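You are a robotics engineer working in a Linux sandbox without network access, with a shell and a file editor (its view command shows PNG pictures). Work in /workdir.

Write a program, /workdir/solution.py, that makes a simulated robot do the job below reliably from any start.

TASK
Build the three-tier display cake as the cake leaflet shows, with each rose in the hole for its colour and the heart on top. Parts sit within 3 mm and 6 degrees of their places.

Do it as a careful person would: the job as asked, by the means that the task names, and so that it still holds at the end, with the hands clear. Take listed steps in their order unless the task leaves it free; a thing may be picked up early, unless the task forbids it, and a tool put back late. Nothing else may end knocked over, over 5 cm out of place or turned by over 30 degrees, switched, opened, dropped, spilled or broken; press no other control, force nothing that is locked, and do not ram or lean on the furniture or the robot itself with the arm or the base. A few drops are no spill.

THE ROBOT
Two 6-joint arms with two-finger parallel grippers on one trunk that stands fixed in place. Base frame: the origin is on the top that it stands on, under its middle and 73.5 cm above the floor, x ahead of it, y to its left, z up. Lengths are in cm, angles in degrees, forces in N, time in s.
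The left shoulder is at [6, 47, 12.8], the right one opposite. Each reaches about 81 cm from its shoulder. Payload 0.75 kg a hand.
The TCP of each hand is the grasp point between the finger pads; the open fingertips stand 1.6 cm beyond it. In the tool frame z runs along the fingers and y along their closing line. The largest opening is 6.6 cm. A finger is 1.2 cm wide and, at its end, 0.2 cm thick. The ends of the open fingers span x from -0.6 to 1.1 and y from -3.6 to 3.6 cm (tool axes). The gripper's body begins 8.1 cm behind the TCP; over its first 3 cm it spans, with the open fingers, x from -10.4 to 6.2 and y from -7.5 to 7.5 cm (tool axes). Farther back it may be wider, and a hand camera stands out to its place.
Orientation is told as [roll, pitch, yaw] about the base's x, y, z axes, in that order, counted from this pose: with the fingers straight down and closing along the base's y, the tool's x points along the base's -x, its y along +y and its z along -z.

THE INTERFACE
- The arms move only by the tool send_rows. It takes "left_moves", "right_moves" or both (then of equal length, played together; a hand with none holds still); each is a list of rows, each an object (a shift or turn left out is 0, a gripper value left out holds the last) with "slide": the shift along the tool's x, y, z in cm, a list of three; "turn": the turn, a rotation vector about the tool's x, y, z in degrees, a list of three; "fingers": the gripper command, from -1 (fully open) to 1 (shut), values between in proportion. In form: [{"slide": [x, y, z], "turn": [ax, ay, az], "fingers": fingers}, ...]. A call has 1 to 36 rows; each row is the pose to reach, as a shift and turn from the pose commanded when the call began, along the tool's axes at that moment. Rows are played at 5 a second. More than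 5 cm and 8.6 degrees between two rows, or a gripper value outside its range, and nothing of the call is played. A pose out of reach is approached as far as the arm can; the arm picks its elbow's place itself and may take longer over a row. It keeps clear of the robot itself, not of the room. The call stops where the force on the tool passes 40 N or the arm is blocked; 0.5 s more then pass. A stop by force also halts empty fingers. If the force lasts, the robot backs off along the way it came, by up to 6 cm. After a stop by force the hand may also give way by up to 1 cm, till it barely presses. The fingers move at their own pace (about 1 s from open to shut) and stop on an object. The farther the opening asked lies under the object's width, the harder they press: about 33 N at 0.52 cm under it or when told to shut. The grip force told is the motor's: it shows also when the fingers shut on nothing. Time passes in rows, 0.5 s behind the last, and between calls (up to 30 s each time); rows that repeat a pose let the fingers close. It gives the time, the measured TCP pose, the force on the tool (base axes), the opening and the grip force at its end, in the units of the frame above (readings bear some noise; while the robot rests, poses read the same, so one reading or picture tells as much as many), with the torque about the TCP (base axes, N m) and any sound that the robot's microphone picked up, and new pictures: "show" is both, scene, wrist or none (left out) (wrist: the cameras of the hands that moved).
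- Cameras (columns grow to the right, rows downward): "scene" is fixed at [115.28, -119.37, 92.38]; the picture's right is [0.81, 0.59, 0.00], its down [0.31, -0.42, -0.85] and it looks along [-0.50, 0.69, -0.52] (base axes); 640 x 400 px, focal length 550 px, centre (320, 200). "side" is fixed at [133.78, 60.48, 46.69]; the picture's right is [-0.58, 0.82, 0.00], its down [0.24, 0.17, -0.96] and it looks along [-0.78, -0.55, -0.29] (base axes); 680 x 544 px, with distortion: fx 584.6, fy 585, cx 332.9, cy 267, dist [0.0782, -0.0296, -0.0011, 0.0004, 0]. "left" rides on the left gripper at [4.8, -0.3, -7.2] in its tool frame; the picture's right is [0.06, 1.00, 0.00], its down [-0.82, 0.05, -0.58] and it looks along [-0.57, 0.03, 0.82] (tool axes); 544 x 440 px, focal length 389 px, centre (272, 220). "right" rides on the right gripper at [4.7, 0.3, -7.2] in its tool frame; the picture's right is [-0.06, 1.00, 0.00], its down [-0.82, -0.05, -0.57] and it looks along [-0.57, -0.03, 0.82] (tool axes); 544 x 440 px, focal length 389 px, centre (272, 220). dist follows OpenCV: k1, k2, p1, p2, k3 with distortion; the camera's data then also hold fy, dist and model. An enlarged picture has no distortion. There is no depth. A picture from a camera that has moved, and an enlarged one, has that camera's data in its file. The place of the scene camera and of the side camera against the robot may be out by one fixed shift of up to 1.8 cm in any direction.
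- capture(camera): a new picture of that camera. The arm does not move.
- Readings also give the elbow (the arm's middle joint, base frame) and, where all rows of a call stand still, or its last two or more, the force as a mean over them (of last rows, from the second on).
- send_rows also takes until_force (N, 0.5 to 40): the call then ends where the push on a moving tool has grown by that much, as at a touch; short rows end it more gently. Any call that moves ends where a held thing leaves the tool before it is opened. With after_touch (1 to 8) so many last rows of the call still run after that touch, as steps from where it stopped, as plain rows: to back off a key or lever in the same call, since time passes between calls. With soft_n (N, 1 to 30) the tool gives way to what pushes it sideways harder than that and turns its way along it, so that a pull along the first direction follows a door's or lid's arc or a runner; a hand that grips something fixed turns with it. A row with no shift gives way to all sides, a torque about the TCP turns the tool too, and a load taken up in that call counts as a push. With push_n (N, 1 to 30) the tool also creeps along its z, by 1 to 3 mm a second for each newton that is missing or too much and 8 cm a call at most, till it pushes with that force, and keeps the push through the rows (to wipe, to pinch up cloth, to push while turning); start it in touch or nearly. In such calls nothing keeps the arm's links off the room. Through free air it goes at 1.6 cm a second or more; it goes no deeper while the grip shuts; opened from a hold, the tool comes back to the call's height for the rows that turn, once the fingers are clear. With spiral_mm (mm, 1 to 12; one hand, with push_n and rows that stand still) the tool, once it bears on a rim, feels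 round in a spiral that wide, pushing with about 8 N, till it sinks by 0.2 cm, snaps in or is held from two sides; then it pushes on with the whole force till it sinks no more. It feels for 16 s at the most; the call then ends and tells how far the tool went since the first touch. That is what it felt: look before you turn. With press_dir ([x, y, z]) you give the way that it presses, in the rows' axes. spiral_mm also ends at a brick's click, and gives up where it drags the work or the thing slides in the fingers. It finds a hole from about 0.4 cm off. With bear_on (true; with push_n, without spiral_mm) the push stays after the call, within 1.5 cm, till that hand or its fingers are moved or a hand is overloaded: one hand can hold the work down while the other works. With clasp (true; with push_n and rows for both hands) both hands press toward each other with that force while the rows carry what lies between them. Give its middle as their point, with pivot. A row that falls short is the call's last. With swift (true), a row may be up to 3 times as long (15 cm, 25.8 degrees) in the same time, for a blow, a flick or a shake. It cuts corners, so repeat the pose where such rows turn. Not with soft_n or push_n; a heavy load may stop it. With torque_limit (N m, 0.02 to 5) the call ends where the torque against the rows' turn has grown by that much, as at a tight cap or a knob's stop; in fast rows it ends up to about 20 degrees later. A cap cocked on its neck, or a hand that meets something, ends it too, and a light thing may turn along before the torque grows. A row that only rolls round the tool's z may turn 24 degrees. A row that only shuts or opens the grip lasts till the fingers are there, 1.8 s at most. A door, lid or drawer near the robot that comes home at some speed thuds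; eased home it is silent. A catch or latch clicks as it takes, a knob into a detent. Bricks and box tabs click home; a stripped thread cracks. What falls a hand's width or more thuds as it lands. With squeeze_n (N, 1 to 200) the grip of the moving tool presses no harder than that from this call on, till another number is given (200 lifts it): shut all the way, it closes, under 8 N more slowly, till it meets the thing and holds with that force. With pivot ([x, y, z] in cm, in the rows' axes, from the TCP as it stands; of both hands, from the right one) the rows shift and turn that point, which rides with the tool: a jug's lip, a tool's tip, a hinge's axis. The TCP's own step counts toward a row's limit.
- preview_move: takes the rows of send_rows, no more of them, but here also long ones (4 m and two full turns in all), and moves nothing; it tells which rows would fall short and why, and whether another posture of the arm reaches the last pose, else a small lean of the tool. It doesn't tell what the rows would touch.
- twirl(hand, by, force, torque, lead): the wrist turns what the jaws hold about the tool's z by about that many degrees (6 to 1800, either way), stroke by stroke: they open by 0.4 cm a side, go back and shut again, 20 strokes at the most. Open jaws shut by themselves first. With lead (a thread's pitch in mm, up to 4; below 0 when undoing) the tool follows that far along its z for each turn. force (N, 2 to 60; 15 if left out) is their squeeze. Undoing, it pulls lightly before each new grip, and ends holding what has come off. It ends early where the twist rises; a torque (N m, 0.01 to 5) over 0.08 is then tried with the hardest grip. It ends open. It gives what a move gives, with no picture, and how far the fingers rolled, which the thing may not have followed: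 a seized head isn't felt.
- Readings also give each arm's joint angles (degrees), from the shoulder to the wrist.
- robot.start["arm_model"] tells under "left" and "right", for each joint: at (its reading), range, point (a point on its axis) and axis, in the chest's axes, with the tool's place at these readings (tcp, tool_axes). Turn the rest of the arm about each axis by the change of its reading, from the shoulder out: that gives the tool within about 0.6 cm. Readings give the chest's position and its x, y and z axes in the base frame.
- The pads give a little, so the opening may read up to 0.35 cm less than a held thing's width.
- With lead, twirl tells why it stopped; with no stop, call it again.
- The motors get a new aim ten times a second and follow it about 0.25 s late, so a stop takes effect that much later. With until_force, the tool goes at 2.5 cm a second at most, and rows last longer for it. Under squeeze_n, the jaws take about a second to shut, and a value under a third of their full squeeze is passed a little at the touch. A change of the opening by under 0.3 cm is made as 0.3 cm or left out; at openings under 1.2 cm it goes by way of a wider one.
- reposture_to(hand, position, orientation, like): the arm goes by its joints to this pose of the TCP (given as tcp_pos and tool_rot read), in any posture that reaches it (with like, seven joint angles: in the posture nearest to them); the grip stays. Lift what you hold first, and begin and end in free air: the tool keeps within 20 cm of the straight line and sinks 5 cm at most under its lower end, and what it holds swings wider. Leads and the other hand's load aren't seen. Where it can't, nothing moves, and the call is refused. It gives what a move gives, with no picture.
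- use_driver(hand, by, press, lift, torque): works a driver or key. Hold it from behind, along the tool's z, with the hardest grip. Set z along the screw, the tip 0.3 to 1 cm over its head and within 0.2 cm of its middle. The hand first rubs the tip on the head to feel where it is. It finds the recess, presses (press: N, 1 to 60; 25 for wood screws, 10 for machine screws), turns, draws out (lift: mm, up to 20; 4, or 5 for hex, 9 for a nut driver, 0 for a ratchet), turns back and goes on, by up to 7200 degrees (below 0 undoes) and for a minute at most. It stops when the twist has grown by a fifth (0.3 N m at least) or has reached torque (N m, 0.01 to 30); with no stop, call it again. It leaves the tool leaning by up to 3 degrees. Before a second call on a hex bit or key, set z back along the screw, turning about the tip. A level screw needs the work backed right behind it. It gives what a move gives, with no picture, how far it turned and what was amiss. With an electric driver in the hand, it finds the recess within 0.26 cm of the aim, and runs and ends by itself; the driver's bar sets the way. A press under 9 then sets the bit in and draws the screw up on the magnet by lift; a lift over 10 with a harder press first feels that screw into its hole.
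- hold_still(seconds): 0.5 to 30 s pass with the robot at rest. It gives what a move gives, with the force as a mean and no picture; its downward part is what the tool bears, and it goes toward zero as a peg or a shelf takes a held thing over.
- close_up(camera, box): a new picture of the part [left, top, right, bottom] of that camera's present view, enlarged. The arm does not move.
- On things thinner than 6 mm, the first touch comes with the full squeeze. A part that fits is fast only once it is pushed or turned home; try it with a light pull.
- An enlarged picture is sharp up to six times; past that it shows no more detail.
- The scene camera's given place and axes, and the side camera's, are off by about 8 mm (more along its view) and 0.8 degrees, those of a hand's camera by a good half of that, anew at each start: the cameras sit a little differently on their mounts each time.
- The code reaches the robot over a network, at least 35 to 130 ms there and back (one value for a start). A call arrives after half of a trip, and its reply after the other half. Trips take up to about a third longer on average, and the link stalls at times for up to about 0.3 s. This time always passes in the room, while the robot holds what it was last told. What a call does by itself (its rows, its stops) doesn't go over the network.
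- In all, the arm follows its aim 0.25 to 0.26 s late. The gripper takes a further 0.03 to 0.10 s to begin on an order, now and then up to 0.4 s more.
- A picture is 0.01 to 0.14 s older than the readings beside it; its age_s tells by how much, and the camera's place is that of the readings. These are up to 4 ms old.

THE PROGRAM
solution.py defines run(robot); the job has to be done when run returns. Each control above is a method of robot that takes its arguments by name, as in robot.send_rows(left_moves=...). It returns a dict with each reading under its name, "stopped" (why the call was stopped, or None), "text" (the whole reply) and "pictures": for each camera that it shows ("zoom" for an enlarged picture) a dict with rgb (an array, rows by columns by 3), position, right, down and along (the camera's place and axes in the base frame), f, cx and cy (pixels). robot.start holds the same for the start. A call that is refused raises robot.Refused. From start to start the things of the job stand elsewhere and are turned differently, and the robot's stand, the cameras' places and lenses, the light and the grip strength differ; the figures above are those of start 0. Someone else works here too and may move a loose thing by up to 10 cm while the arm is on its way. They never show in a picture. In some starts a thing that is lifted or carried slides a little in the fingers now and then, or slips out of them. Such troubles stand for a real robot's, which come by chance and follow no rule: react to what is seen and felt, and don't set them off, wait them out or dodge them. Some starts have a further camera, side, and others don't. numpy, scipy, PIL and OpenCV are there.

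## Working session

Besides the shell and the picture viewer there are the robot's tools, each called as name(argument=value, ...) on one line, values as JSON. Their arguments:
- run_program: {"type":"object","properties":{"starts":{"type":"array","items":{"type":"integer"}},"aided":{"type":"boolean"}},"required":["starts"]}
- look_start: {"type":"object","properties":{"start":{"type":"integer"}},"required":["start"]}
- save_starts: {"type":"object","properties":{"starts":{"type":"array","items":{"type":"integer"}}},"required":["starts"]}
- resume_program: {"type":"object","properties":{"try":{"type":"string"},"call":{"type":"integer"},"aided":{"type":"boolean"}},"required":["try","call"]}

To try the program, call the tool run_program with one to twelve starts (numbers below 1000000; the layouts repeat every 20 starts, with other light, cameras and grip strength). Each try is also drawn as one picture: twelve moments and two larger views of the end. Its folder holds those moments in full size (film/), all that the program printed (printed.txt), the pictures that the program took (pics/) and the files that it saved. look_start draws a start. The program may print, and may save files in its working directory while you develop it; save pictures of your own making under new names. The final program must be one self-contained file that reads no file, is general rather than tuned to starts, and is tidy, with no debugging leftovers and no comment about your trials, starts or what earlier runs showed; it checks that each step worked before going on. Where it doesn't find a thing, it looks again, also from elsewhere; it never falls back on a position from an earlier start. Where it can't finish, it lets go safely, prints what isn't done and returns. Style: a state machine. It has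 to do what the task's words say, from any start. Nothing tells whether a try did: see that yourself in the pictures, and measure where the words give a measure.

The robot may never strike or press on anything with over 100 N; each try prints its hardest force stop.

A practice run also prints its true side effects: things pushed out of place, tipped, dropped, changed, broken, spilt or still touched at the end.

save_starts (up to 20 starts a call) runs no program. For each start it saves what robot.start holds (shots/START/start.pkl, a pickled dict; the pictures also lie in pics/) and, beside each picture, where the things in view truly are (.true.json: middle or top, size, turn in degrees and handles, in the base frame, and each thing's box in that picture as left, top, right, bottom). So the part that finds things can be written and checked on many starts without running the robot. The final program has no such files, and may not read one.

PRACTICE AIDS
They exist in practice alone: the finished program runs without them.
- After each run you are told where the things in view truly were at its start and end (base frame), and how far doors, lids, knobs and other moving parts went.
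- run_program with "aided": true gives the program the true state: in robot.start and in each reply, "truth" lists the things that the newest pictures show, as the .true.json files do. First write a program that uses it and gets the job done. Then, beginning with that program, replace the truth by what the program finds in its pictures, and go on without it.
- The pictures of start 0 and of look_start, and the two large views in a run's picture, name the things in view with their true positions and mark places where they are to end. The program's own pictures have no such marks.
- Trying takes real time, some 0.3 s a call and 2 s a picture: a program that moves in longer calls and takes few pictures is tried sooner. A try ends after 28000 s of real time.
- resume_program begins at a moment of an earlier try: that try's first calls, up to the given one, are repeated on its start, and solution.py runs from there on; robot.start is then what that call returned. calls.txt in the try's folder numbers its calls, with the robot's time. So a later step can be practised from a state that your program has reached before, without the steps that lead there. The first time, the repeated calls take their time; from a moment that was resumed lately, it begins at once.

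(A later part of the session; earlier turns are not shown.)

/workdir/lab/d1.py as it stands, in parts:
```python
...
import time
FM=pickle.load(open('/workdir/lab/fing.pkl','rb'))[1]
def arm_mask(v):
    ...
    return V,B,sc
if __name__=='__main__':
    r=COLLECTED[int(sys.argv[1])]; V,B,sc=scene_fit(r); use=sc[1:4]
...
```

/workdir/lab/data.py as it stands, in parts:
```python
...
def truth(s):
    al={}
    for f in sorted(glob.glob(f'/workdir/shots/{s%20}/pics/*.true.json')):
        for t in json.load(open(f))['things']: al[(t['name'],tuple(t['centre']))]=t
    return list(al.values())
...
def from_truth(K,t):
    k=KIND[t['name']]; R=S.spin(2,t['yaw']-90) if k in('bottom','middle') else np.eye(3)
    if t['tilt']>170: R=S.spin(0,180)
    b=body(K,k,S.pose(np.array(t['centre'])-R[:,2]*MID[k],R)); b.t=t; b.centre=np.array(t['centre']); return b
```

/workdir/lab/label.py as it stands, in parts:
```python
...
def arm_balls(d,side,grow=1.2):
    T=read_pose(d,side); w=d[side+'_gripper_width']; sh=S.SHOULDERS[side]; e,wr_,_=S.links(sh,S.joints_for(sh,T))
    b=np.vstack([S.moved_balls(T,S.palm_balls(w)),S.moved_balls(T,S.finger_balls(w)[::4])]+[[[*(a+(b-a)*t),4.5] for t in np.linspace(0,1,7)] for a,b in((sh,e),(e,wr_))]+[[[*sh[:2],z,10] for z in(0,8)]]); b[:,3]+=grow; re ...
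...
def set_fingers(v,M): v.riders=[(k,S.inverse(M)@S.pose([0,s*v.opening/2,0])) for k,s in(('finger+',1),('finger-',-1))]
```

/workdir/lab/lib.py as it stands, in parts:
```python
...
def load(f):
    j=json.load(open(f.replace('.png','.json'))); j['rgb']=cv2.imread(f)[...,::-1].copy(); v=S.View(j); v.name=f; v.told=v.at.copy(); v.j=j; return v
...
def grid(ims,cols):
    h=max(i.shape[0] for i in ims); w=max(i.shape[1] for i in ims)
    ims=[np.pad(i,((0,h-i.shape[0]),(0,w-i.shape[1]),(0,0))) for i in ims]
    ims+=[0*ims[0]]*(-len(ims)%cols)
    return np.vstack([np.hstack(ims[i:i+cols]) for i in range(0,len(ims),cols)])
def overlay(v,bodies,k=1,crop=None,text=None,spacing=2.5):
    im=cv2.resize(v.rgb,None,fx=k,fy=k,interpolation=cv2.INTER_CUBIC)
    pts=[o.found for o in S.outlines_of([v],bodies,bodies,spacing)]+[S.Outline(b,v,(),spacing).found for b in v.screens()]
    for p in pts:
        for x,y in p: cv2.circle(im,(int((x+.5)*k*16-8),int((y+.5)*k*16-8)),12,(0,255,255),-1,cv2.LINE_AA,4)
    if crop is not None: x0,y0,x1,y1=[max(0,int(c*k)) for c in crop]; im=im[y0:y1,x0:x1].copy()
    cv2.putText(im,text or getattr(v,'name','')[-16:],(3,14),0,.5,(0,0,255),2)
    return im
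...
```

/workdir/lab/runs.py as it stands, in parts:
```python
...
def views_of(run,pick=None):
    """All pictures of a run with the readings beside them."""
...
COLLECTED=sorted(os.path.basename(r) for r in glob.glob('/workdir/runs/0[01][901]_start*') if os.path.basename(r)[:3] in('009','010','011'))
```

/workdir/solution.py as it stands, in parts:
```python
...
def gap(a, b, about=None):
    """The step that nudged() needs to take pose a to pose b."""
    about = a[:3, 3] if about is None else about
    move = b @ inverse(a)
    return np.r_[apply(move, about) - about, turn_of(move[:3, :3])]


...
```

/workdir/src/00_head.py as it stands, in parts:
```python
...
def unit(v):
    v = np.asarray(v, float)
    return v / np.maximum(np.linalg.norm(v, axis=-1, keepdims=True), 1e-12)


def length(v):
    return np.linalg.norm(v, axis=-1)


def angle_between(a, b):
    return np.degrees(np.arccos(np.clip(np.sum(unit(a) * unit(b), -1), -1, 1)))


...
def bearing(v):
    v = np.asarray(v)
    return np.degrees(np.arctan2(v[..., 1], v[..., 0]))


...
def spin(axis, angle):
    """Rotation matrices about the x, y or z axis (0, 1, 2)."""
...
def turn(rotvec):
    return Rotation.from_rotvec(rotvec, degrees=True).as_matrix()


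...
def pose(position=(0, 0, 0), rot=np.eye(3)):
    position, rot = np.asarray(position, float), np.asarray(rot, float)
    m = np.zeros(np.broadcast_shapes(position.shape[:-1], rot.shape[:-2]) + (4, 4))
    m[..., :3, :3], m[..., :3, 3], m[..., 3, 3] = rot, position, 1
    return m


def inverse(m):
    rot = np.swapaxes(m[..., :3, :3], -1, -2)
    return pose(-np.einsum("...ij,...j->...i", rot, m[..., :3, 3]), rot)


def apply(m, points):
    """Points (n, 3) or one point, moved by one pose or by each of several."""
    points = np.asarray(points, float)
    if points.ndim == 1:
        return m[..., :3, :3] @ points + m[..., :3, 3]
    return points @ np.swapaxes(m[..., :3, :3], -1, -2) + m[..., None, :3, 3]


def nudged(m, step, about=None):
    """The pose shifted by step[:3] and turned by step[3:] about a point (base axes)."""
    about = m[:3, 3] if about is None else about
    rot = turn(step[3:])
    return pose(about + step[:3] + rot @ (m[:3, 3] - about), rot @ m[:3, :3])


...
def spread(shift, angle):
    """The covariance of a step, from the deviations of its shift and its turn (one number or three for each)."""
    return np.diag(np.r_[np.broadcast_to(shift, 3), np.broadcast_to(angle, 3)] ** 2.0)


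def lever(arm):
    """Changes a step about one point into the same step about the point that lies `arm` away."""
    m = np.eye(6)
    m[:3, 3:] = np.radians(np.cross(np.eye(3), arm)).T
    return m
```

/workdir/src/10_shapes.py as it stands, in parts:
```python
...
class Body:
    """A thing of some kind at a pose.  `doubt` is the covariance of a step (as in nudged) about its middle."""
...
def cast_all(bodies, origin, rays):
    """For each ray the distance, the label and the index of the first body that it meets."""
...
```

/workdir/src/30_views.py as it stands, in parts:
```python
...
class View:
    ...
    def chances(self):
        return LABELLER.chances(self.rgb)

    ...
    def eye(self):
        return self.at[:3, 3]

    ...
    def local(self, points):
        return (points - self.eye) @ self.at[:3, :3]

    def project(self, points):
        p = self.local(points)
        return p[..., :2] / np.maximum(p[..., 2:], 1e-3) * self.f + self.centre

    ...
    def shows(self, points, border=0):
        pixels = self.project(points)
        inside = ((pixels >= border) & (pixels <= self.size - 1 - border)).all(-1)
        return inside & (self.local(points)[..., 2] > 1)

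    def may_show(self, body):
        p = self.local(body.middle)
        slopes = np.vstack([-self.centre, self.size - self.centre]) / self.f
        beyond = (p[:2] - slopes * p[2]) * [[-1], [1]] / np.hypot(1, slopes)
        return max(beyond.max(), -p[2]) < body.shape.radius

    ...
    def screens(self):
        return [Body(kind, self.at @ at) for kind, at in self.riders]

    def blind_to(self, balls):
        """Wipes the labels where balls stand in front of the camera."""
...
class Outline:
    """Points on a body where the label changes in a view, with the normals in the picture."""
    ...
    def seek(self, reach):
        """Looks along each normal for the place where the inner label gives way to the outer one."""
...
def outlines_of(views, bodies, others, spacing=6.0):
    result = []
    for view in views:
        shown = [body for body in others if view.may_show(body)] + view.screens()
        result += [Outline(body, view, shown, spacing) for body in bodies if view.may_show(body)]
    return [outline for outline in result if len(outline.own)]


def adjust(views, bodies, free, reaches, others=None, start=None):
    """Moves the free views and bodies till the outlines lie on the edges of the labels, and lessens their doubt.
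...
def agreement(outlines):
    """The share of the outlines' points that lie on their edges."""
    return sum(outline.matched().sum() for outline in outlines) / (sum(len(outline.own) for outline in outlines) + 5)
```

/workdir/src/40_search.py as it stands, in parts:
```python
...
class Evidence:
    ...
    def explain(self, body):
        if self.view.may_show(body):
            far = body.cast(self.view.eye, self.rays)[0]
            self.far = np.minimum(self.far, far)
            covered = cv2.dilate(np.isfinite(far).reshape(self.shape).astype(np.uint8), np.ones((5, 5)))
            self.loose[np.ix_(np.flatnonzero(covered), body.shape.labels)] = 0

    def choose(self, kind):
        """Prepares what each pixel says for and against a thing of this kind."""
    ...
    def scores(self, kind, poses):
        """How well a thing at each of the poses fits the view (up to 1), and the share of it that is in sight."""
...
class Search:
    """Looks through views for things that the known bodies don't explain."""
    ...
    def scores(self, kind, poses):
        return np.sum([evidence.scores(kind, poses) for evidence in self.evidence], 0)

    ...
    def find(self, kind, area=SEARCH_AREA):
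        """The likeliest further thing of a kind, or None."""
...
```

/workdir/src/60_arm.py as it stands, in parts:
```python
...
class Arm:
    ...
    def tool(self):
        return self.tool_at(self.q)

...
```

View /workdir/v/a.png

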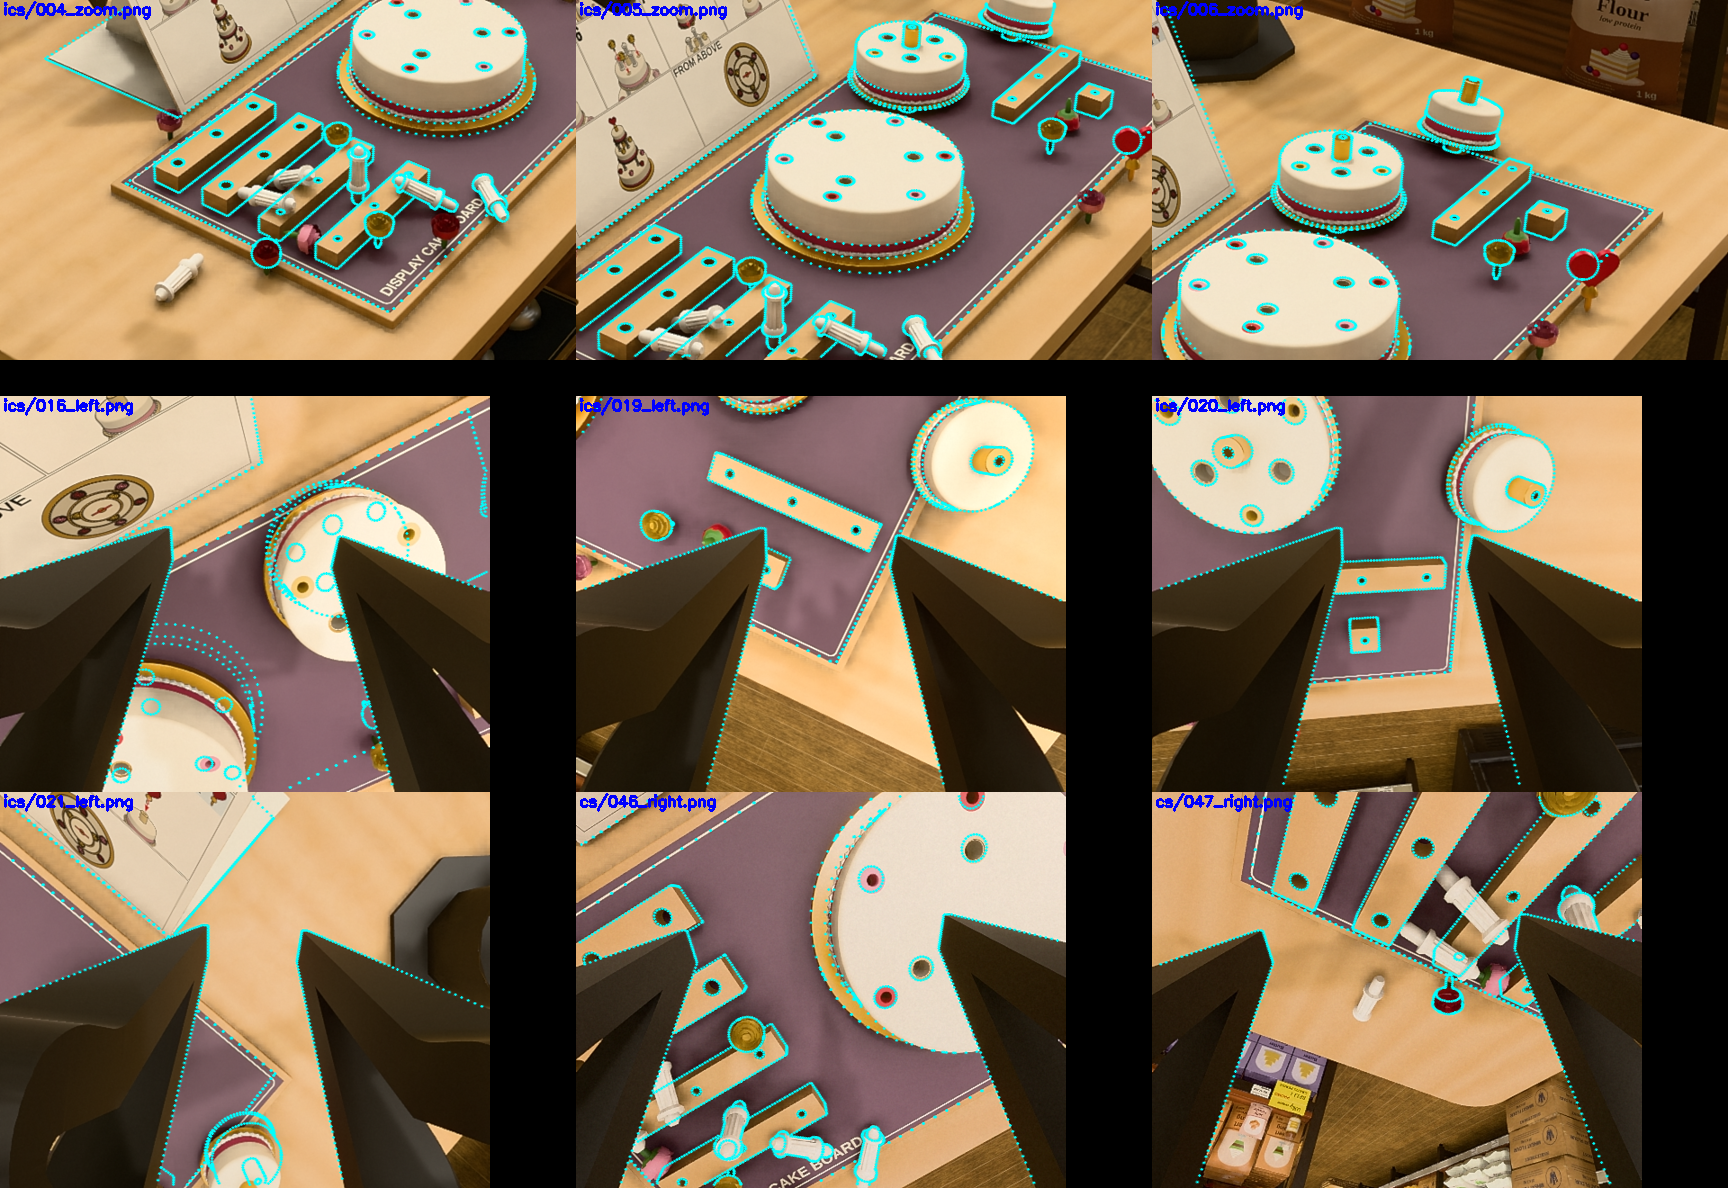

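```bash
cd /workdir && cat >> src/30_views.py <<'EOF'


def rough_camera(view, bodies):
    """The pose of the camera, within its doubt, at which the bodies best cover their labels."""
    random = np.random.default_rng(0)
    rays = view.rays(random.uniform(-20, view.size + 20, (8000, 2)))
    far, label, _ = cast_all([body for body in bodies if view.may_show(body)], view.eye, rays)
    far = np.minimum(far, view.eye[2] / np.maximum(-rays[:, 2], 0.05))
    label = np.maximum(label, OTHER)
    odds = np.bincount(label)[label] ** -0.7
    chosen = random.choice(len(rays), 700, replace=False, p=odds / odds.sum())
    points, label = view.eye + rays[chosen] * far[chosen, None], label[chosen]
    telling = view.chances.sum(2) - view.chances[..., FINGER]
    root, draws = np.linalg.cholesky(view.doubt), random.normal(0, 1.2, (500, 6))
    for size in (0.7, 0.5, 0.35, 0.25, 0.15, 0.1, 0):
        steps = draws @ root.T
        seen = apply(inverse(pose(view.eye + steps[:, :3], turn(steps[:, 3:]) @ view.at[:3, :3])), points)
        cells = ((seen[..., :2] / np.maximum(seen[..., 2:], 0.1) * view.f + view.centre + 0.5) // 2).astype(int)
        column, row = np.moveaxis(np.clip(cells, 0, view.size // 2 - 1), -1, 0)
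        inside = (column == cells[..., 0]) & (row == cells[..., 1])
        fit = (inside * (view.chances[row, column, label] - 0.8 * telling[row, column])).mean(1)
        best = draws[np.argsort(0.0015 * (draws ** 2).sum(1) - fit)[:15]]
        draws = np.vstack([best, np.tile(best, (12, 1)) + random.normal(0, size, (180, 6))])
    return nudged(view.at, root @ draws[0])
EOF
cat > lab/fit_run.py <<'EOF'
"""fits cameras and bodies of collected runs -> lab/fits/RUN.pkl"""
from label import *
import time
FM=pickle.load(open('/workdir/lab/fing.pkl','rb'))[1]
def things(t): return (t['things'] if isinstance(t,dict) else t) or []
def arm_mask(v):
    for side in('left','right'):
        if side!=v.cam: v.blind_to(arm_balls(v.reading,side,.3))
def fit_cam(v,B,at,doubt,extra=()):
    best=None
    for n in range(2+len(extra)):
        v.at,v.doubt=at,doubt
        st=S.rough_camera(v,B) if n==0 else at if n==1 else extra[n-2]
        O=S.adjust([v],B,[v],(14,9,6,4,3),start=[st]); a=S.agreement(O)
        if best is None or a>best[0]: best=a,v.at,v.doubt
        if a>.62: break
    v.a,v.at,v.doubt=best; return v.a
def fit_run(r):
    s=int(r.split('start')[1]); V=[v for v in views_of(r) if not v.distorted and not(v.i==0 and v.cam in('left','right'))]
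    for v in V: arm_mask(v)
    board=S.Body('board',S.pose([45,0,0]),S.spread([2.5,2.5,.001],.001)); leaf=S.Body('leaflet',S.pose([28,0,0]),S.spread([4,4,.001],[.001,.001,5]))
    T0=things(V[0].truth); T0=T0 if len(T0)==16 else truth(s); B=[board]; tilted=[]
    for t in T0:
        b=from_truth(S.SHAPES,t); b.doubt=S.spread(.02,.2)
        (B if t['tilt'] in(0,180) else tilted).append(b)
    sc=[v for v in V if v.cam=='scene' and v.i>0]; v=sc[0]; v.doubt=S.spread(1,.7)
    S.adjust([v],B[1:],[v],(10,6,4,3),start=[S.rough_camera(v,B[1:])]); best=None
    for x,y in((0,0),(-2.5,-2.5),(2.5,2.5),(-2.5,2.5),(2.5,-2.5)):
        b=S.Body('board',S.pose([45,0,0]),S.spread([2.5,2.5,.001],.001)); a=S.agreement(S.adjust([v],[b],[b],(12,8,5,3),B[1:],[S.pose([45+x,y,0])]))
        if best is None or a>best[0]: best=a,b
    board=B[0]=best[1]; board.doubt=S.spread([.5,.5,.001],.001)
    for w in sc[1:4]: w.at=v.at; w.doubt=S.spread(.7,.3)
    v.doubt=S.spread(.7,.3); S.adjust(sc[:4],B,sc[:4]+[board],(12,8,5,3))
    S.adjust(sc[:3],[leaf],[leaf],(50,30,20,14,10,6,4,3),B); B.append(leaf)
    at=v.at
    for w in V:
        if w.cam=='scene': fit_cam(w,B,at,S.spread(.5,.25))
        if w.cam=='side': fit_cam(w,B,w.told,S.spread(1.2,.8))
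    def hands():
        for side in('left','right'):
            H=[v for v in V if v.cam==side]
            if (r,side) not in FM: continue
            M=FM[r,side]
            for v in H: set_fingers(v,M); v.a=getattr(v,'a',0)
            for rnd in range(2):
                for v in H:
                    if v.a>.55: continue
                    G=[w for w in H if w.a>.45 and w is not v and np.trace(w.doubt[:3,:3])<.1]
                    if G:
                        wt=np.array([1/(1+(S.length((w.q-v.q)*[1,1,1,.5,.5,.3])/20)**2)**2 for w in G]); e=wt@np.array([w.e for w in G])/wt.sum()
                    else: e=np.zeros(6)
                    L=S.lever(v.told[:3,3]-v.tool[:3,3]); fit_cam(v,B,S.nudged(v.tool,e)@M,L@(S.spread(.35,1.3) if len(G)>2 else S.spread(.5,2.8))@L.T); v.e=S.gap(v.tool,v.at@S.inverse(M))
    hands(); V=[v for v in V if hasattr(v,'a')]
    good=lambda:[v for v in V if v.a>.42 and v.i>0 and (v.zoom or v.cam in('left','right'))]
    se=S.Search(good()[:40],B)
    for b in tilted:
        for ev in se.evidence: ev.choose(b.kind)
        R=S.spin(2,np.repeat(np.arange(0,360,6.),1))@S.spin(1,b.t['tilt'])
        if b.kind in('bottom','middle'): R=R@S.spin(2,-np.arange(0,360,6.))@b.at[:3,:3]
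        P=S.pose(b.centre,R)@S.pose([0,0,-MID[b.kind]]); b.at=P[se.scores(b.kind,P)[0].argmax()]; b.doubt=S.spread(.1,4)
        S.adjust(se.views,[b],[b],(8,5,3),B); B.append(b); se.bodies.append(b)
        for ev in se.evidence: ev.explain(b)
    miss=[]
    for k,n in{'bottom':1,'middle':1,'top':1,**S.SMALL_PARTS}.items():
        for i in range(n-sum(b.kind==k for b in B)):
            b=se.find(k)
            if b is None: miss.append(k)
            else: B.append(b); print('  ',k,b.middle,S.angle_between(b.axis,S.UP).round(),np.array(b.score))
    del se; hands(); G=good()
    for x in G: x.doubt=S.spread(.5,1)
    for b in B[1:]:
        if b.kind in('top','heart') or not hasattr(b,'t'): b.doubt=S.spread(.5,8) if b.kind!='leaflet' else S.spread([1,1,.001],[.001,.001,2])
    board.doubt=S.spread([.3,.3,.001],.001); O=S.adjust(G,B,G+B,(8,5,3))
    for v in G: v.a=S.agreement([o for o in O if o.view is v])
    ab=[S.agreement([o for o in O if o.body is b]) for b in B]
    moved={}
    for v in V:
        for t in things(v.truth):
            if min(S.length(np.array(t['centre'])-u['centre']) for u in T0 if u['name']==t['name'])>.25: moved.setdefault((t['name'],tuple(t['centre'])),v.i)
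    print(r,'board',board.at[:2,3],'leaf',leaf.at[:2,3],S.bearing(leaf.at[:3,0]).round(1),'missing',miss,'moved',moved,'views',len(G),'/',len(V),'a',np.percentile([v.a for v in V],[10,50,90]),'low',[(b.kind,round(a,2)) for b,a in zip(B,ab) if a<.35],flush=True)
    pickle.dump(dict(cams={v.name:(v.at,v.doubt,v.a) for v in V},bodies=[(b.kind,b.at,getattr(b,'t',None)) for b in B],miss=miss,moved=moved,T0=T0),open(f'/workdir/lab/fits/{r}.pkl','wb'))
    return V,B
def load_fit(r):
    F=pickle.load(open(f'/workdir/lab/fits/{r}.pkl','rb')); V=[v for v in views_of(r) if v.name in F['cams']]; B=[]
    for v in V:
        v.at,v.doubt,v.a=F['cams'][v.name]
        if v.cam in('left','right'): v.M=FM[r,v.cam]; set_fingers(v,v.M)
    for k,at,t in F['bodies']: b=S.Body(k,at); b.t=t; B.append(b)
    return V,B,F
if __name__=='__main__':
    os.makedirs('/workdir/lab/fits',exist_ok=True)
    for i in sys.argv[1:]:
        t=time.time(); V,B=fit_run(COLLECTED[int(i)]); print('   time',round(time.time()-t))
    V.sort(key=lambda v:v.a); wr('a.png',grid([overlay(v,B,.7,text='%s %.2f'%(v.name[-13:-4],v.a)) for v in V[:8]+V[8::len(V)//8][:8]],4))
EOF
python3 lab/fit_run.py 0
```

```text
   top [41.55 42.01  4.25] 13.0 [ 8.17 12.35]
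   yellow [56.76 19.26  3.02] 0.0 [ 7.38 10.39]
009_start0 board [42.4   2.47] leaf [28.44 -0.57] 0.5 missing ['heart'] moved {} views 43 / 54 a [0.36 0.52 0.61] low [('red', np.float64(0.11)), ('pillar', np.float64(0.25)), ('pillar', np.float64(0.35)), ('pillar', np.float64(0.11)), ('pillar', np.float64(0.31)), ('pink', np.float64(0.34)), ('pillar', np.float64(0.33))]
   time 69
```

View /workdir/v/a.png

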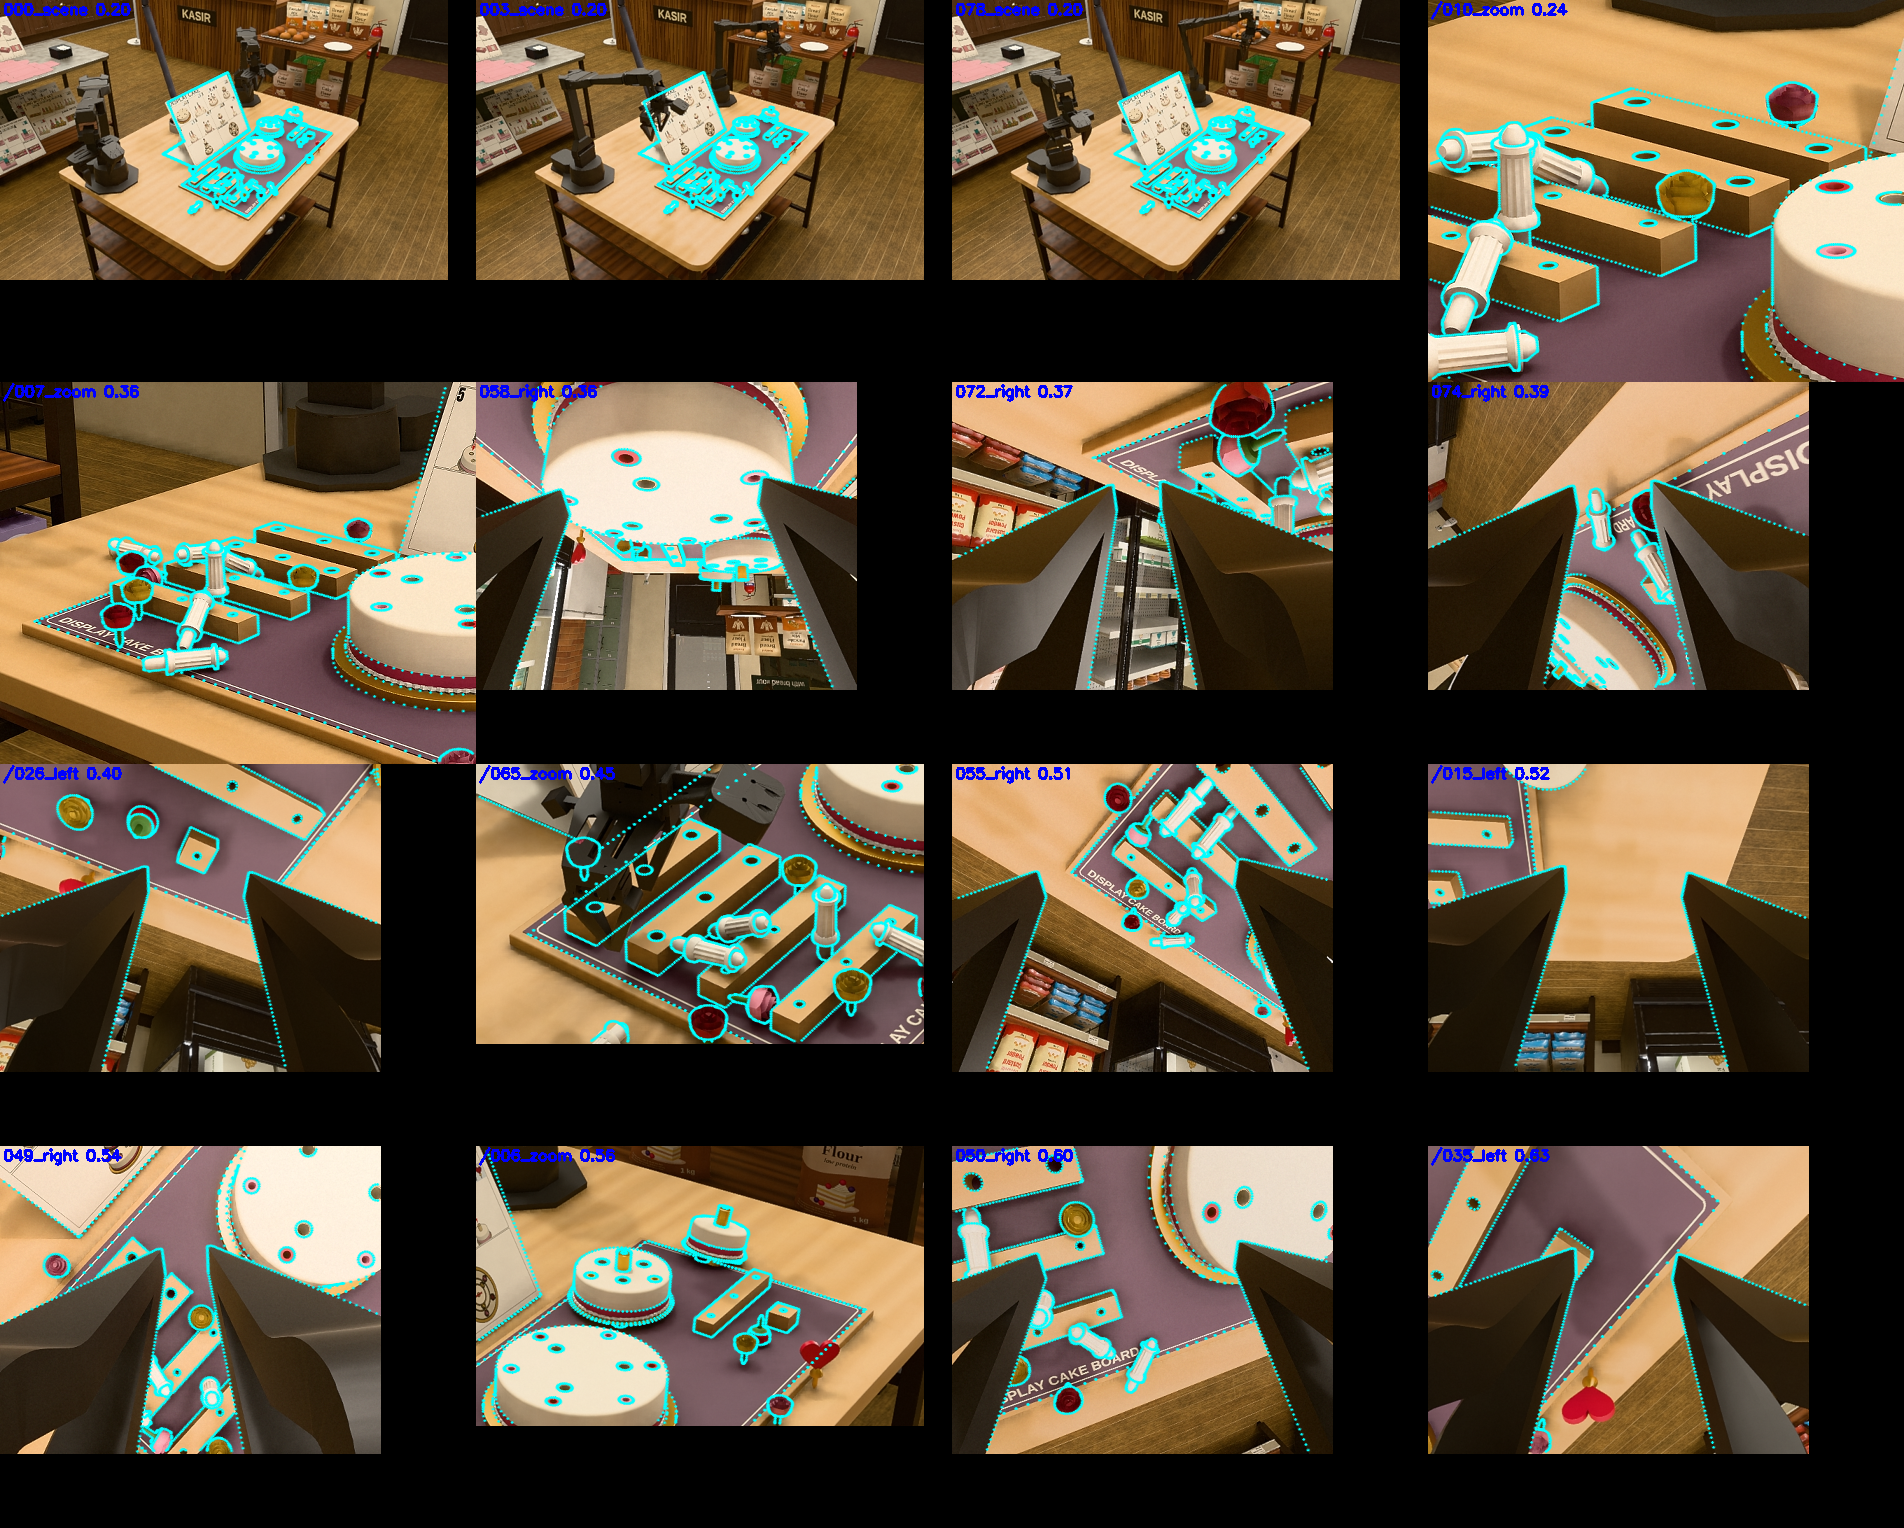

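```bash
cd /workdir && python3 - <<'EOF'
s=open('lab/fit_run.py').read()
s=s.replace("""            b=se.find(k)
""","""            if k=='heart' and os.environ.get('BOOT'):
                for ev in se.evidence:
                    c=ev.view.chances.reshape(-1,24)
                    for a,z in((S.RED,S.HEART),(S.PINK,S.HEART),(S.YELLOW,S.PIN)): x=ev.loose[:,a].copy(); ev.loose[:,z]+=x; ev.loose[:,a]=0; c[:,z]+=x; c[:,a]-=x
            b=se.find(k)
""").replace("round(a,2)) for b,a in zip(B,ab) if a<.35","round(float(a),2)) for b,a in zip(B,ab) if a<.2")
open('lab/fit_run.py','w').write(s)
EOF
(BOOT=1 python3 lab/fit_run.py 0 1 2 3 4 5 6 7 8 9 > /tmp/f0.log 2>&1 &) ; BOOT=1 python3 lab/fit_run.py 10 11 12 13 14 15 16 17 18 19 > /tmp/f1.log 2>&1; sleep 45; grep -hv time /tmp/f0.log /tmp/f1.log
```

```text
Still running in the background as job /tmp/bash_jobs.1000/a26c0576f275 (pid 3144).
```

```bash
sleep 60; grep -h board /tmp/f0.log /tmp/f1.log | cut -c1-330; free -m; ps aux | grep fit_run | head -3
```

```text
009_start0 board [42.4   2.47] leaf [28.44 -0.57] 0.5 missing ['heart'] moved {} views 43 / 54 a [0.36 0.52 0.61] low [('red', 0.11), ('pillar', 0.11)]
009_start1 board [42.44 -2.53] leaf [27.96 -1.62] 4.1 missing ['heart'] moved {} views 45 / 55 a [0.33 0.58 0.68] low [('pillar', 0.06)]
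010_start10 board [47.42  2.49] leaf [30.17  4.24] -6.6 missing ['yellow', 'heart'] moved {} views 46 / 53 a [0.42 0.53 0.64] low [('pillar', 0.18), ('pillar', 0.11), ('pillar', 0.11)]
010_start22 board [47.44  2.46] leaf [29.67  6.37] 7.6 missing [] moved {} views 25 / 28 a [0.43 0.6  0.69] low []
010_start26 board [42.41 -2.54] leaf [26.36  3.83] 4.0 missing [] moved {} views 42 / 51 a [0.39 0.6  0.68] low [('red', 0.14)]
010_start27 board [42.77 -2.28] leaf [28.85  0.98] 1.0 missing [] moved {} views 49 / 54 a [0.43 0.57 0.67] low []
010_start3 board [47.41  2.45] leaf [32.93  9.92] -2.4 missing [] moved {('pillar', (28.5, -29.8, 1.0)): 56, ('pillar', (28.3, -29.3, 1.0)): 57} views 44 / 51 a [0.34 0.61 0.68] low [('pillar', 0.13)]
010_start4 board [42.42 -2.54] leaf [28.08 -6.31] 1.2 missing [] moved {} views 41 / 51 a [0.39 0.59 0.66] low [('yellow', 0.19), ('heart', 0.19)]
010_start5 board [42.4  -2.53] leaf [26.66  2.57] 2.5 missing ['yellow'] moved {} views 46 / 54 a [0.38 0.56 0.65] low [('red', 0.13)]
010_start8 board [42.42 -2.53] leaf [26.32 -6.37] -1.7 missing [] moved {} views 43 / 54 a [0.39 0.58 0.69] low []
010_start9 board [42.42  2.45] leaf [26.62 -1.11] 0.4 missing [] moved {} views 46 / 53 a [0.42 0.59 0.67] low [('pillar', 0.19), ('top', 0.2)]
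011_start11 board [42.41 -2.54] leaf [28.03 -9.16] -2.4 missing [] moved {} views 53 / 60 a [0.43 0.57 0.66] low []
011_start12 board [42.42  2.44] leaf [27.75  5.04] -2.4 missing [] moved {} views 53 / 61 a [0.44 0.58 0.69] low [('pink', 0.17)]
011_start13 board [42.42 -2.55] leaf [27.09  2.36] -2.5 missing ['top', 'heart'] moved {} views 44 / 54 a [0.32 0.57 0.7 ] low [('pillar', 0.11)]
011_start14 board [47.41  2.46] leaf [30.81  5.35] -4.7 missing [] moved {} views 42 / 53 a [0.31 0.55 0.64] low [('pillar', 0.13), ('yellow', 0.2)]
011_start15 board [43.95 -2.04] leaf [27.96  4.28] -0.6 missing [] moved {} views 43 / 55 a [0.32 0.56 0.68] low [('yellow', 0.09)]
011_start16 board [47.38  2.46] leaf [31.42  9.88] -5.7 missing [] moved {} views 43 / 58 a [0.28 0.55 0.65] low [('red', 0.09)]
011_start17 board [47.41  2.46] leaf [29.89 -2.57] -0.4 missing ['top'] moved {} views 45 / 53 a [0.4  0.57 0.68] low [('pillar', 0.15)]
011_start18 board [42.45 -2.53] leaf [25.84  3.77] -0.9 missing [] moved {} views 46 / 58 a [0.36 0.56 0.65] low [('pillar', 0.11), ('red', 0.1)]
011_start19 board [42.42 -2.55] leaf [27.11 -2.87] 5.5 missing [] moved {} views 44 / 53 a [0.39 0.55 0.67] low []
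               total        used        free      shared  buff/cache   available
Mem:            3984         346        3410          13         451        3638
Swap:              0           0           0
agent     3309 50.0  0.0   4320  2640 ?        S    11:45   0:00 grep fit_run
```

```bash
cd /workdir && cat > lab/chk.py <<'EOF'
from fit_run import *
def crop(v,b,B,size=150):
    c=v.project(b.middle); h=1.25*b.shape.radius*v.f/v.local(b.middle)[2]; k=size/(2*h)
    M=np.array([[k,0,size/2-k*c[0]],[0,k,size/2-k*c[1]]]); im=cv2.warpAffine(v.rgb,M,(size,size),flags=cv2.INTER_CUBIC)
    for o in S.outlines_of([v],[b],B,4/k):
        for x,y in o.found@M[:,:2].T+M[:,2]: cv2.circle(im,(int(x*16),int(y*16)),10,(0,255,255),-1,cv2.LINE_AA,4)
    return im
def best_views(V,b,B,n=2):
    sc=[(sum(len(o.own) for o in S.outlines_of([v],[b],B)) if v.a>.35 and v.shows(b.middle,10) else 0) for v in V]
    return [V[i] for i in np.argsort(sc)[::-1][:n]]
if __name__=='__main__':
    ims=[]; thr=float(sys.argv[1])
    for r in COLLECTED:
        V,B,F=load_fit(r)
        for i,b in enumerate(B[1:],1):
            if b.kind=='leaflet' or (b.t and b.t['tilt']==0): continue
            W=best_views(V,b,B,4); a=S.agreement([o.seek(4) for o in S.outlines_of(W,[b],B)])
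            if a<thr:
                for v in W[:2]: im=crop(v,b,B); cv2.putText(im,'%s.%d %.2f'%(r[9:],i,a),(2,12),0,.45,(0,0,255),2); ims.append(im)
    print(len(ims)); wr('a.png',grid(ims[:96],12))
EOF
python3 lab/chk.py 0.25
```

```text
60
```

View /workdir/v/a.png

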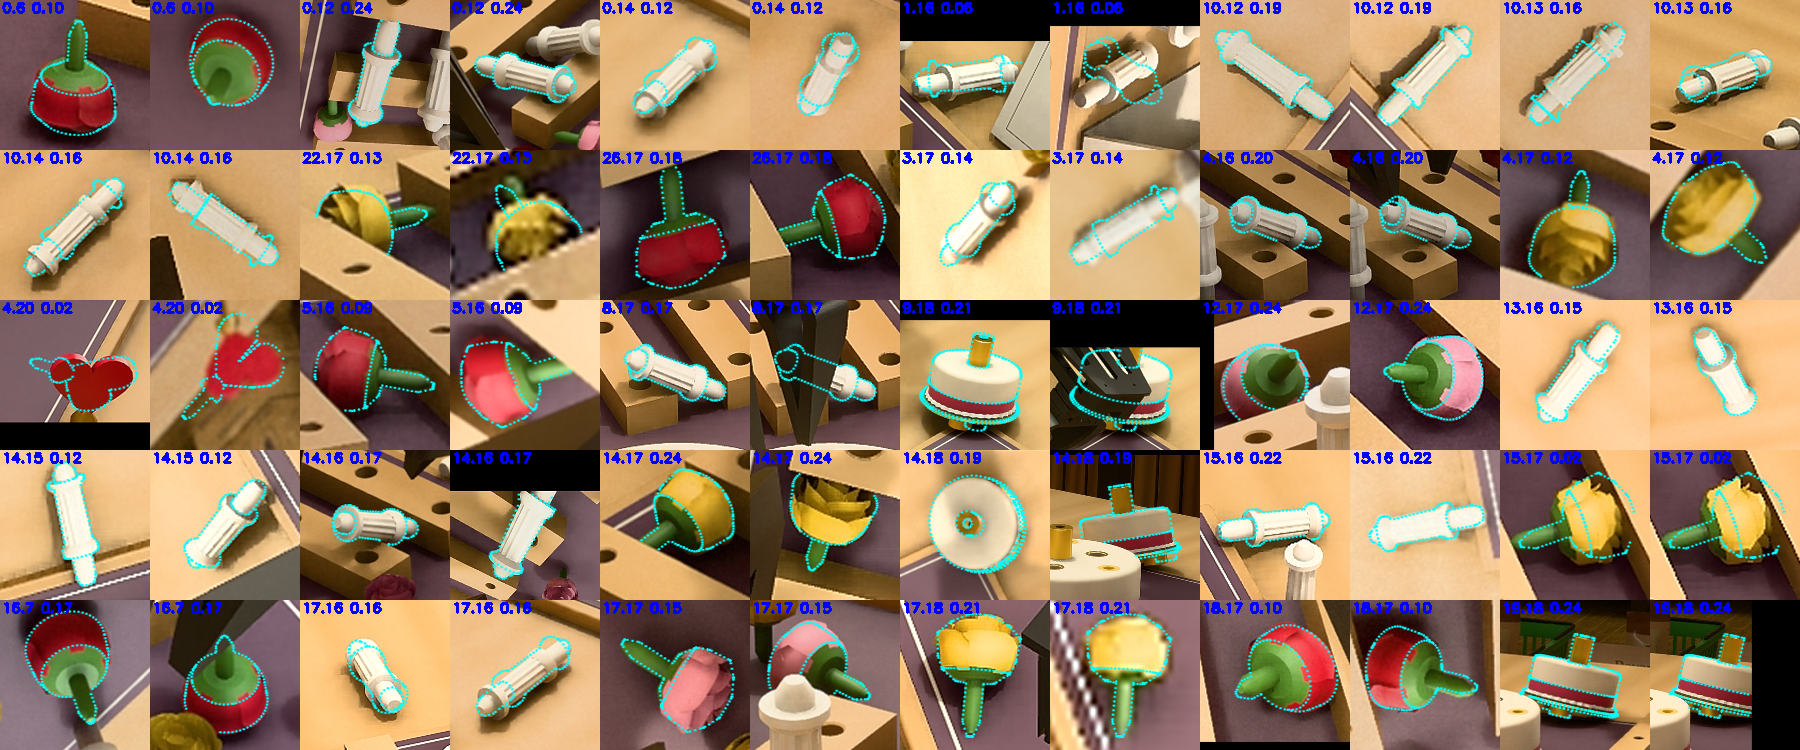

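```bash
cd /workdir && cat > lab/fix1.py <<'EOF'
from chk import *
seek=S.Outline.seek
def use_raw(on): S.Outline.seek=raw_edges if on else seek
if __name__=='__main__':
  use_raw(1); ims=[]
  for r in COLLECTED:
    V,B,F=load_fit(r)
    for i,b in enumerate(B[1:],1):
        if b.kind=='pillar' and b.t and b.t['tilt']>40:
            W=best_views(V,b,B,8); res=[]; old=b.at; c=np.array(b.t['centre']); az=S.bearing(b.axis)
            for d in np.arange(0,360,30) if r=='009_start1' else (0,180):
                b.at=S.pose(c,S.spin(2,az+d)@S.spin(1,b.t['tilt']))@S.pose([0,0,-3.25]); b.doubt=S.spread(.07,[3,3,8]); O=S.adjust(W,[b],[b],(7,4,3),B); res.append((S.agreement(O),d,b.at))
            a,d,b.at=max(res,key=lambda x:x[0]); print(r,i,b.t['tilt'],b.t['yaw'],round(S.bearing(b.axis)),d,[round(float(x[0]),2) for x in res][:2])
            F['bodies'][i]=(b.kind,b.at,b.t)
            if d: ims+=[crop(v,b,B) for v in W[:2]]
    pickle.dump(F,open(f'/workdir/lab/fits/{r}.pkl','wb'))
  wr('a.png',grid(ims,10))
EOF
python3 lab/fix1.py
```

```text
009_start0 12 78 -113.0 0 0 [0.84, 0.34]
009_start0 13 65 -26.0 -154 0 [0.82, 0.33]
009_start0 14 90 5.0 -85 180 [0.5, 0.82]
009_start0 15 57 -16.0 -4 0 [0.82, 0.2]
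009_start0 17 90 -129.0 141 0 [0.84, 0.5]
009_start1 16 99 91.0 179 210 [0.34, 0.37]
010_start10 12 99 -89.0 -178 0 [0.84, 0.51]
010_start10 13 90 -93.0 177 180 [0.57, 0.82]
010_start10 14 90 -179.0 -89 180 [0.52, 0.82]
010_start10 15 57 -16.0 4 0 [0.82, 0.32]
010_start3 17 90 -89.0 -179 180 [0.49, 0.75]
010_start4 16 54 139.0 -3 0 [0.79, 0.22]
010_start8 17 55 -73.0 -2 0 [0.77, 0.33]
010_start9 17 55 -101.0 1 0 [0.8, 0.37]
011_start11 16 55 177.0 82 0 [0.78, 0.33]
011_start11 17 90 -78.0 12 0 [0.84, 0.47]
011_start13 15 90 -90.0 180 0 [0.8, 0.5]
011_start13 16 90 -84.0 6 0 [0.75, 0.48]
011_start14 15 99 109.0 -179 0 [0.78, 0.43]
011_start14 16 58 -38.0 1 0 [0.73, 0.21]
011_start15 16 99 137.0 -178 0 [0.81, 0.4]
011_start17 16 90 -179.0 -89 180 [0.59, 0.88]
```

View /workdir/v/a.png

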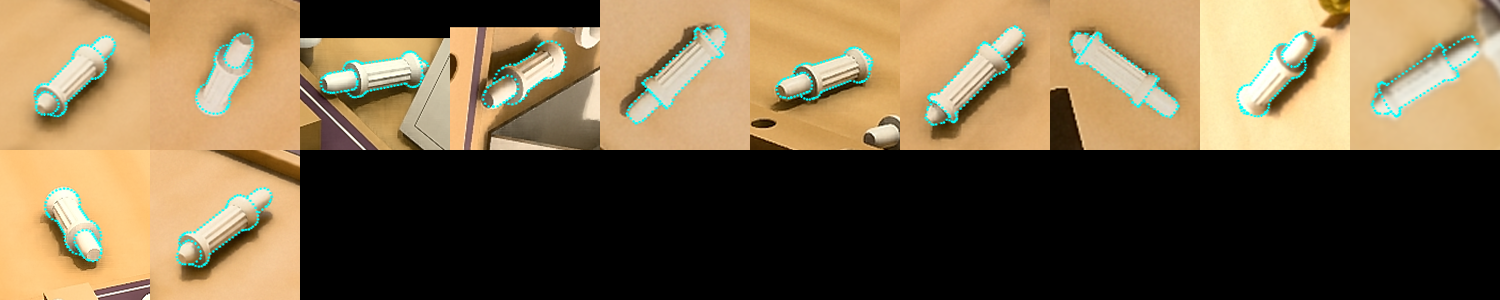

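```bash
cd /workdir && cat > lab/c2.py <<'EOF'
from chk import *
ims=[]
for kind in sys.argv[1:]:
    C=[]
    for r in COLLECTED[::2]:
        V,B,F=load_fit(r)
        for b in B:
            if b.kind!=kind: continue
            for v in V:
                if v.a>.4 and v.shows(b.middle,30):
                    d=S.unit(v.eye-b.middle); C.append((v.f/S.length(v.eye-b.middle)*(1.3-abs(d@b.axis))**2*(0 if v.shows(b.middle) and np.isfinite(S.cast_all(v.screens(),v.eye,-d[None])[0][0]) else 1),v,b,B,r))
    C.sort(key=lambda c:-c[0]); seen=set()
    for _,v,b,B,r in C:
        if r in seen or len(seen)>=4: continue
        seen.add(r); ims.append(crop(v,b,B,450))
wr('a.png',grid(ims,4))
EOF
python3 lab/c2.py bottom middle top heart; cat lab/kit_template.txt | sed -n 30,75p
```

```text
        bores += [disc(x, y + offset, top, radius, BORE) for offset in offsets]
    return Shape(bores, blocks)


def leaflet_shape():
    sheet = [(x + d, y, z) for x, z in ((0, 0), (<l_x>, <l_z>)) for d in (0, -0.3) for y in (<-l_w>, <l_w>)]
    return Shape(blocks=[(sheet, LEAFLET), (box((<l_d>, 0), (<-l_w>, <l_w>), (0, 0.1)), LEAFLET)])


def tier_shape(name, icing, plate, plate_top, ribbon_top, below=None):
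    top, under = TIER_TOP[name], <footz> if below else 0
    profiles = [(0, 0, [
        (under, 0, PLATE), (under, plate - (0.25 if below else 0), PLATE), (plate_top - 0.1, plate, PLATE),
        (plate_top, plate, PLATE), (plate_top, icing + <bead>, TRIM), (plate_top + 0.3, icing + <bead>, TRIM),
        (plate_top + 0.45, icing + 0.02, TRIM), (ribbon_top, icing + 0.02, ICING), (top - <round>, icing, ICING),
        (top - <round*.29>, icing - <round*.29>, ICING), (top, icing - <round>, ICING), (top, 0, None)])]
    drums = [(0, 0, under, plate_top + 0.3, plate), (0, 0, plate_top, top, icing)]
    for kind, holes in HOLES[name].items():
        profiles += [disc(x, y, top, *RINGS[kind]) for x, y, _ in holes]
    if below:
        knob = KNOB_TOP[name]
        profiles += [(0, 0, [(top, <knob>, KNOB), (knob, <knob>, KNOB), (knob, 0, None)]), disc(0, 0, knob, <kb>, BORE)]
        profiles += [(x, y, [(0, 0, FOOT), (0, <foot0>, FOOT), (under, <foot>, None)]) for x, y, _ in HOLES[below]["pillar"]]
        drums += [(0, 0, top, knob, <knob>)] + [(x, y, 0, under, <foot>) for x, y, _ in HOLES[below]["pillar"]]
    return Shape(profiles, drums=drums)


def pillar_shape():
    return Shape([(0, 0, [
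        (0, 0, SPIGOT), (0, <p_r0>, SPIGOT), (<p_z1>, <p_r1>, SPIGOT), (<p_z2>, <p_r1>, PILLAR), (<p_z2>, <p_rc>, PILLAR),
        (<p_z3>, <p_rc>, PILLAR), (<p_z4>, <p_r4>, PILLAR), (<p_z5>, <p_r5>, PILLAR), (<p_z6>, <p_rc>, PILLAR), (<p_z7>, <p_rc>, PILLAR),
        (<p_z7>, <p_r7>, CAP), (<p_z8>, <p_r7>, CAP), (<p_z9>, <p_r9>, CAP), (<p_z9>, 0, None)])],
        drums=[(0, 0, 0, 6.5, 0.55), (0, 0, 1.8, 5.75, 0.97)])


def rose_shape(colour):
    return Shape([(0, 0, [
        (0, 0, STEM), (0, <r_r0>, STEM), (<r_z1>, <r_r1>, STEM), (<r_z2>, <r_r1>, STEM), (<r_z2>, <r_r2>, STEM),
        (<r_z3>, <r_r3>, colour), (2.35, <r_r4>, colour), (3.05, <r_r5>, colour), (<r_z6>, <r_r6>, colour), (<r_z7>, 0.4, colour),
        (<r_z7>, 0, None)])], drums=[(0, 0, 0, 1.7, 0.3), (0, 0, 1.65, 3.7, 0.75), (0, 0, 2.0, 3.35, 1.3)])


def heart_shape():
    lobe = (<h_cx>, <h_cz>, 0) + <h_r> * heading(np.arange(-25, 151, 25))
    half = [(-0.1, <h_z0>), (0.1, <h_z0>), (<h_bx>, <h_bz>), *lobe[:, :2]]
    pin = [(0, 0, PIN), (0, 0.12, PIN), (0.4, <h_r1>, PIN), (<h_z2>, <h_r1>, PIN), (<h_z2>, <h_r2>, PIN), (<h_z3>, <h_r2>, PIN),
```

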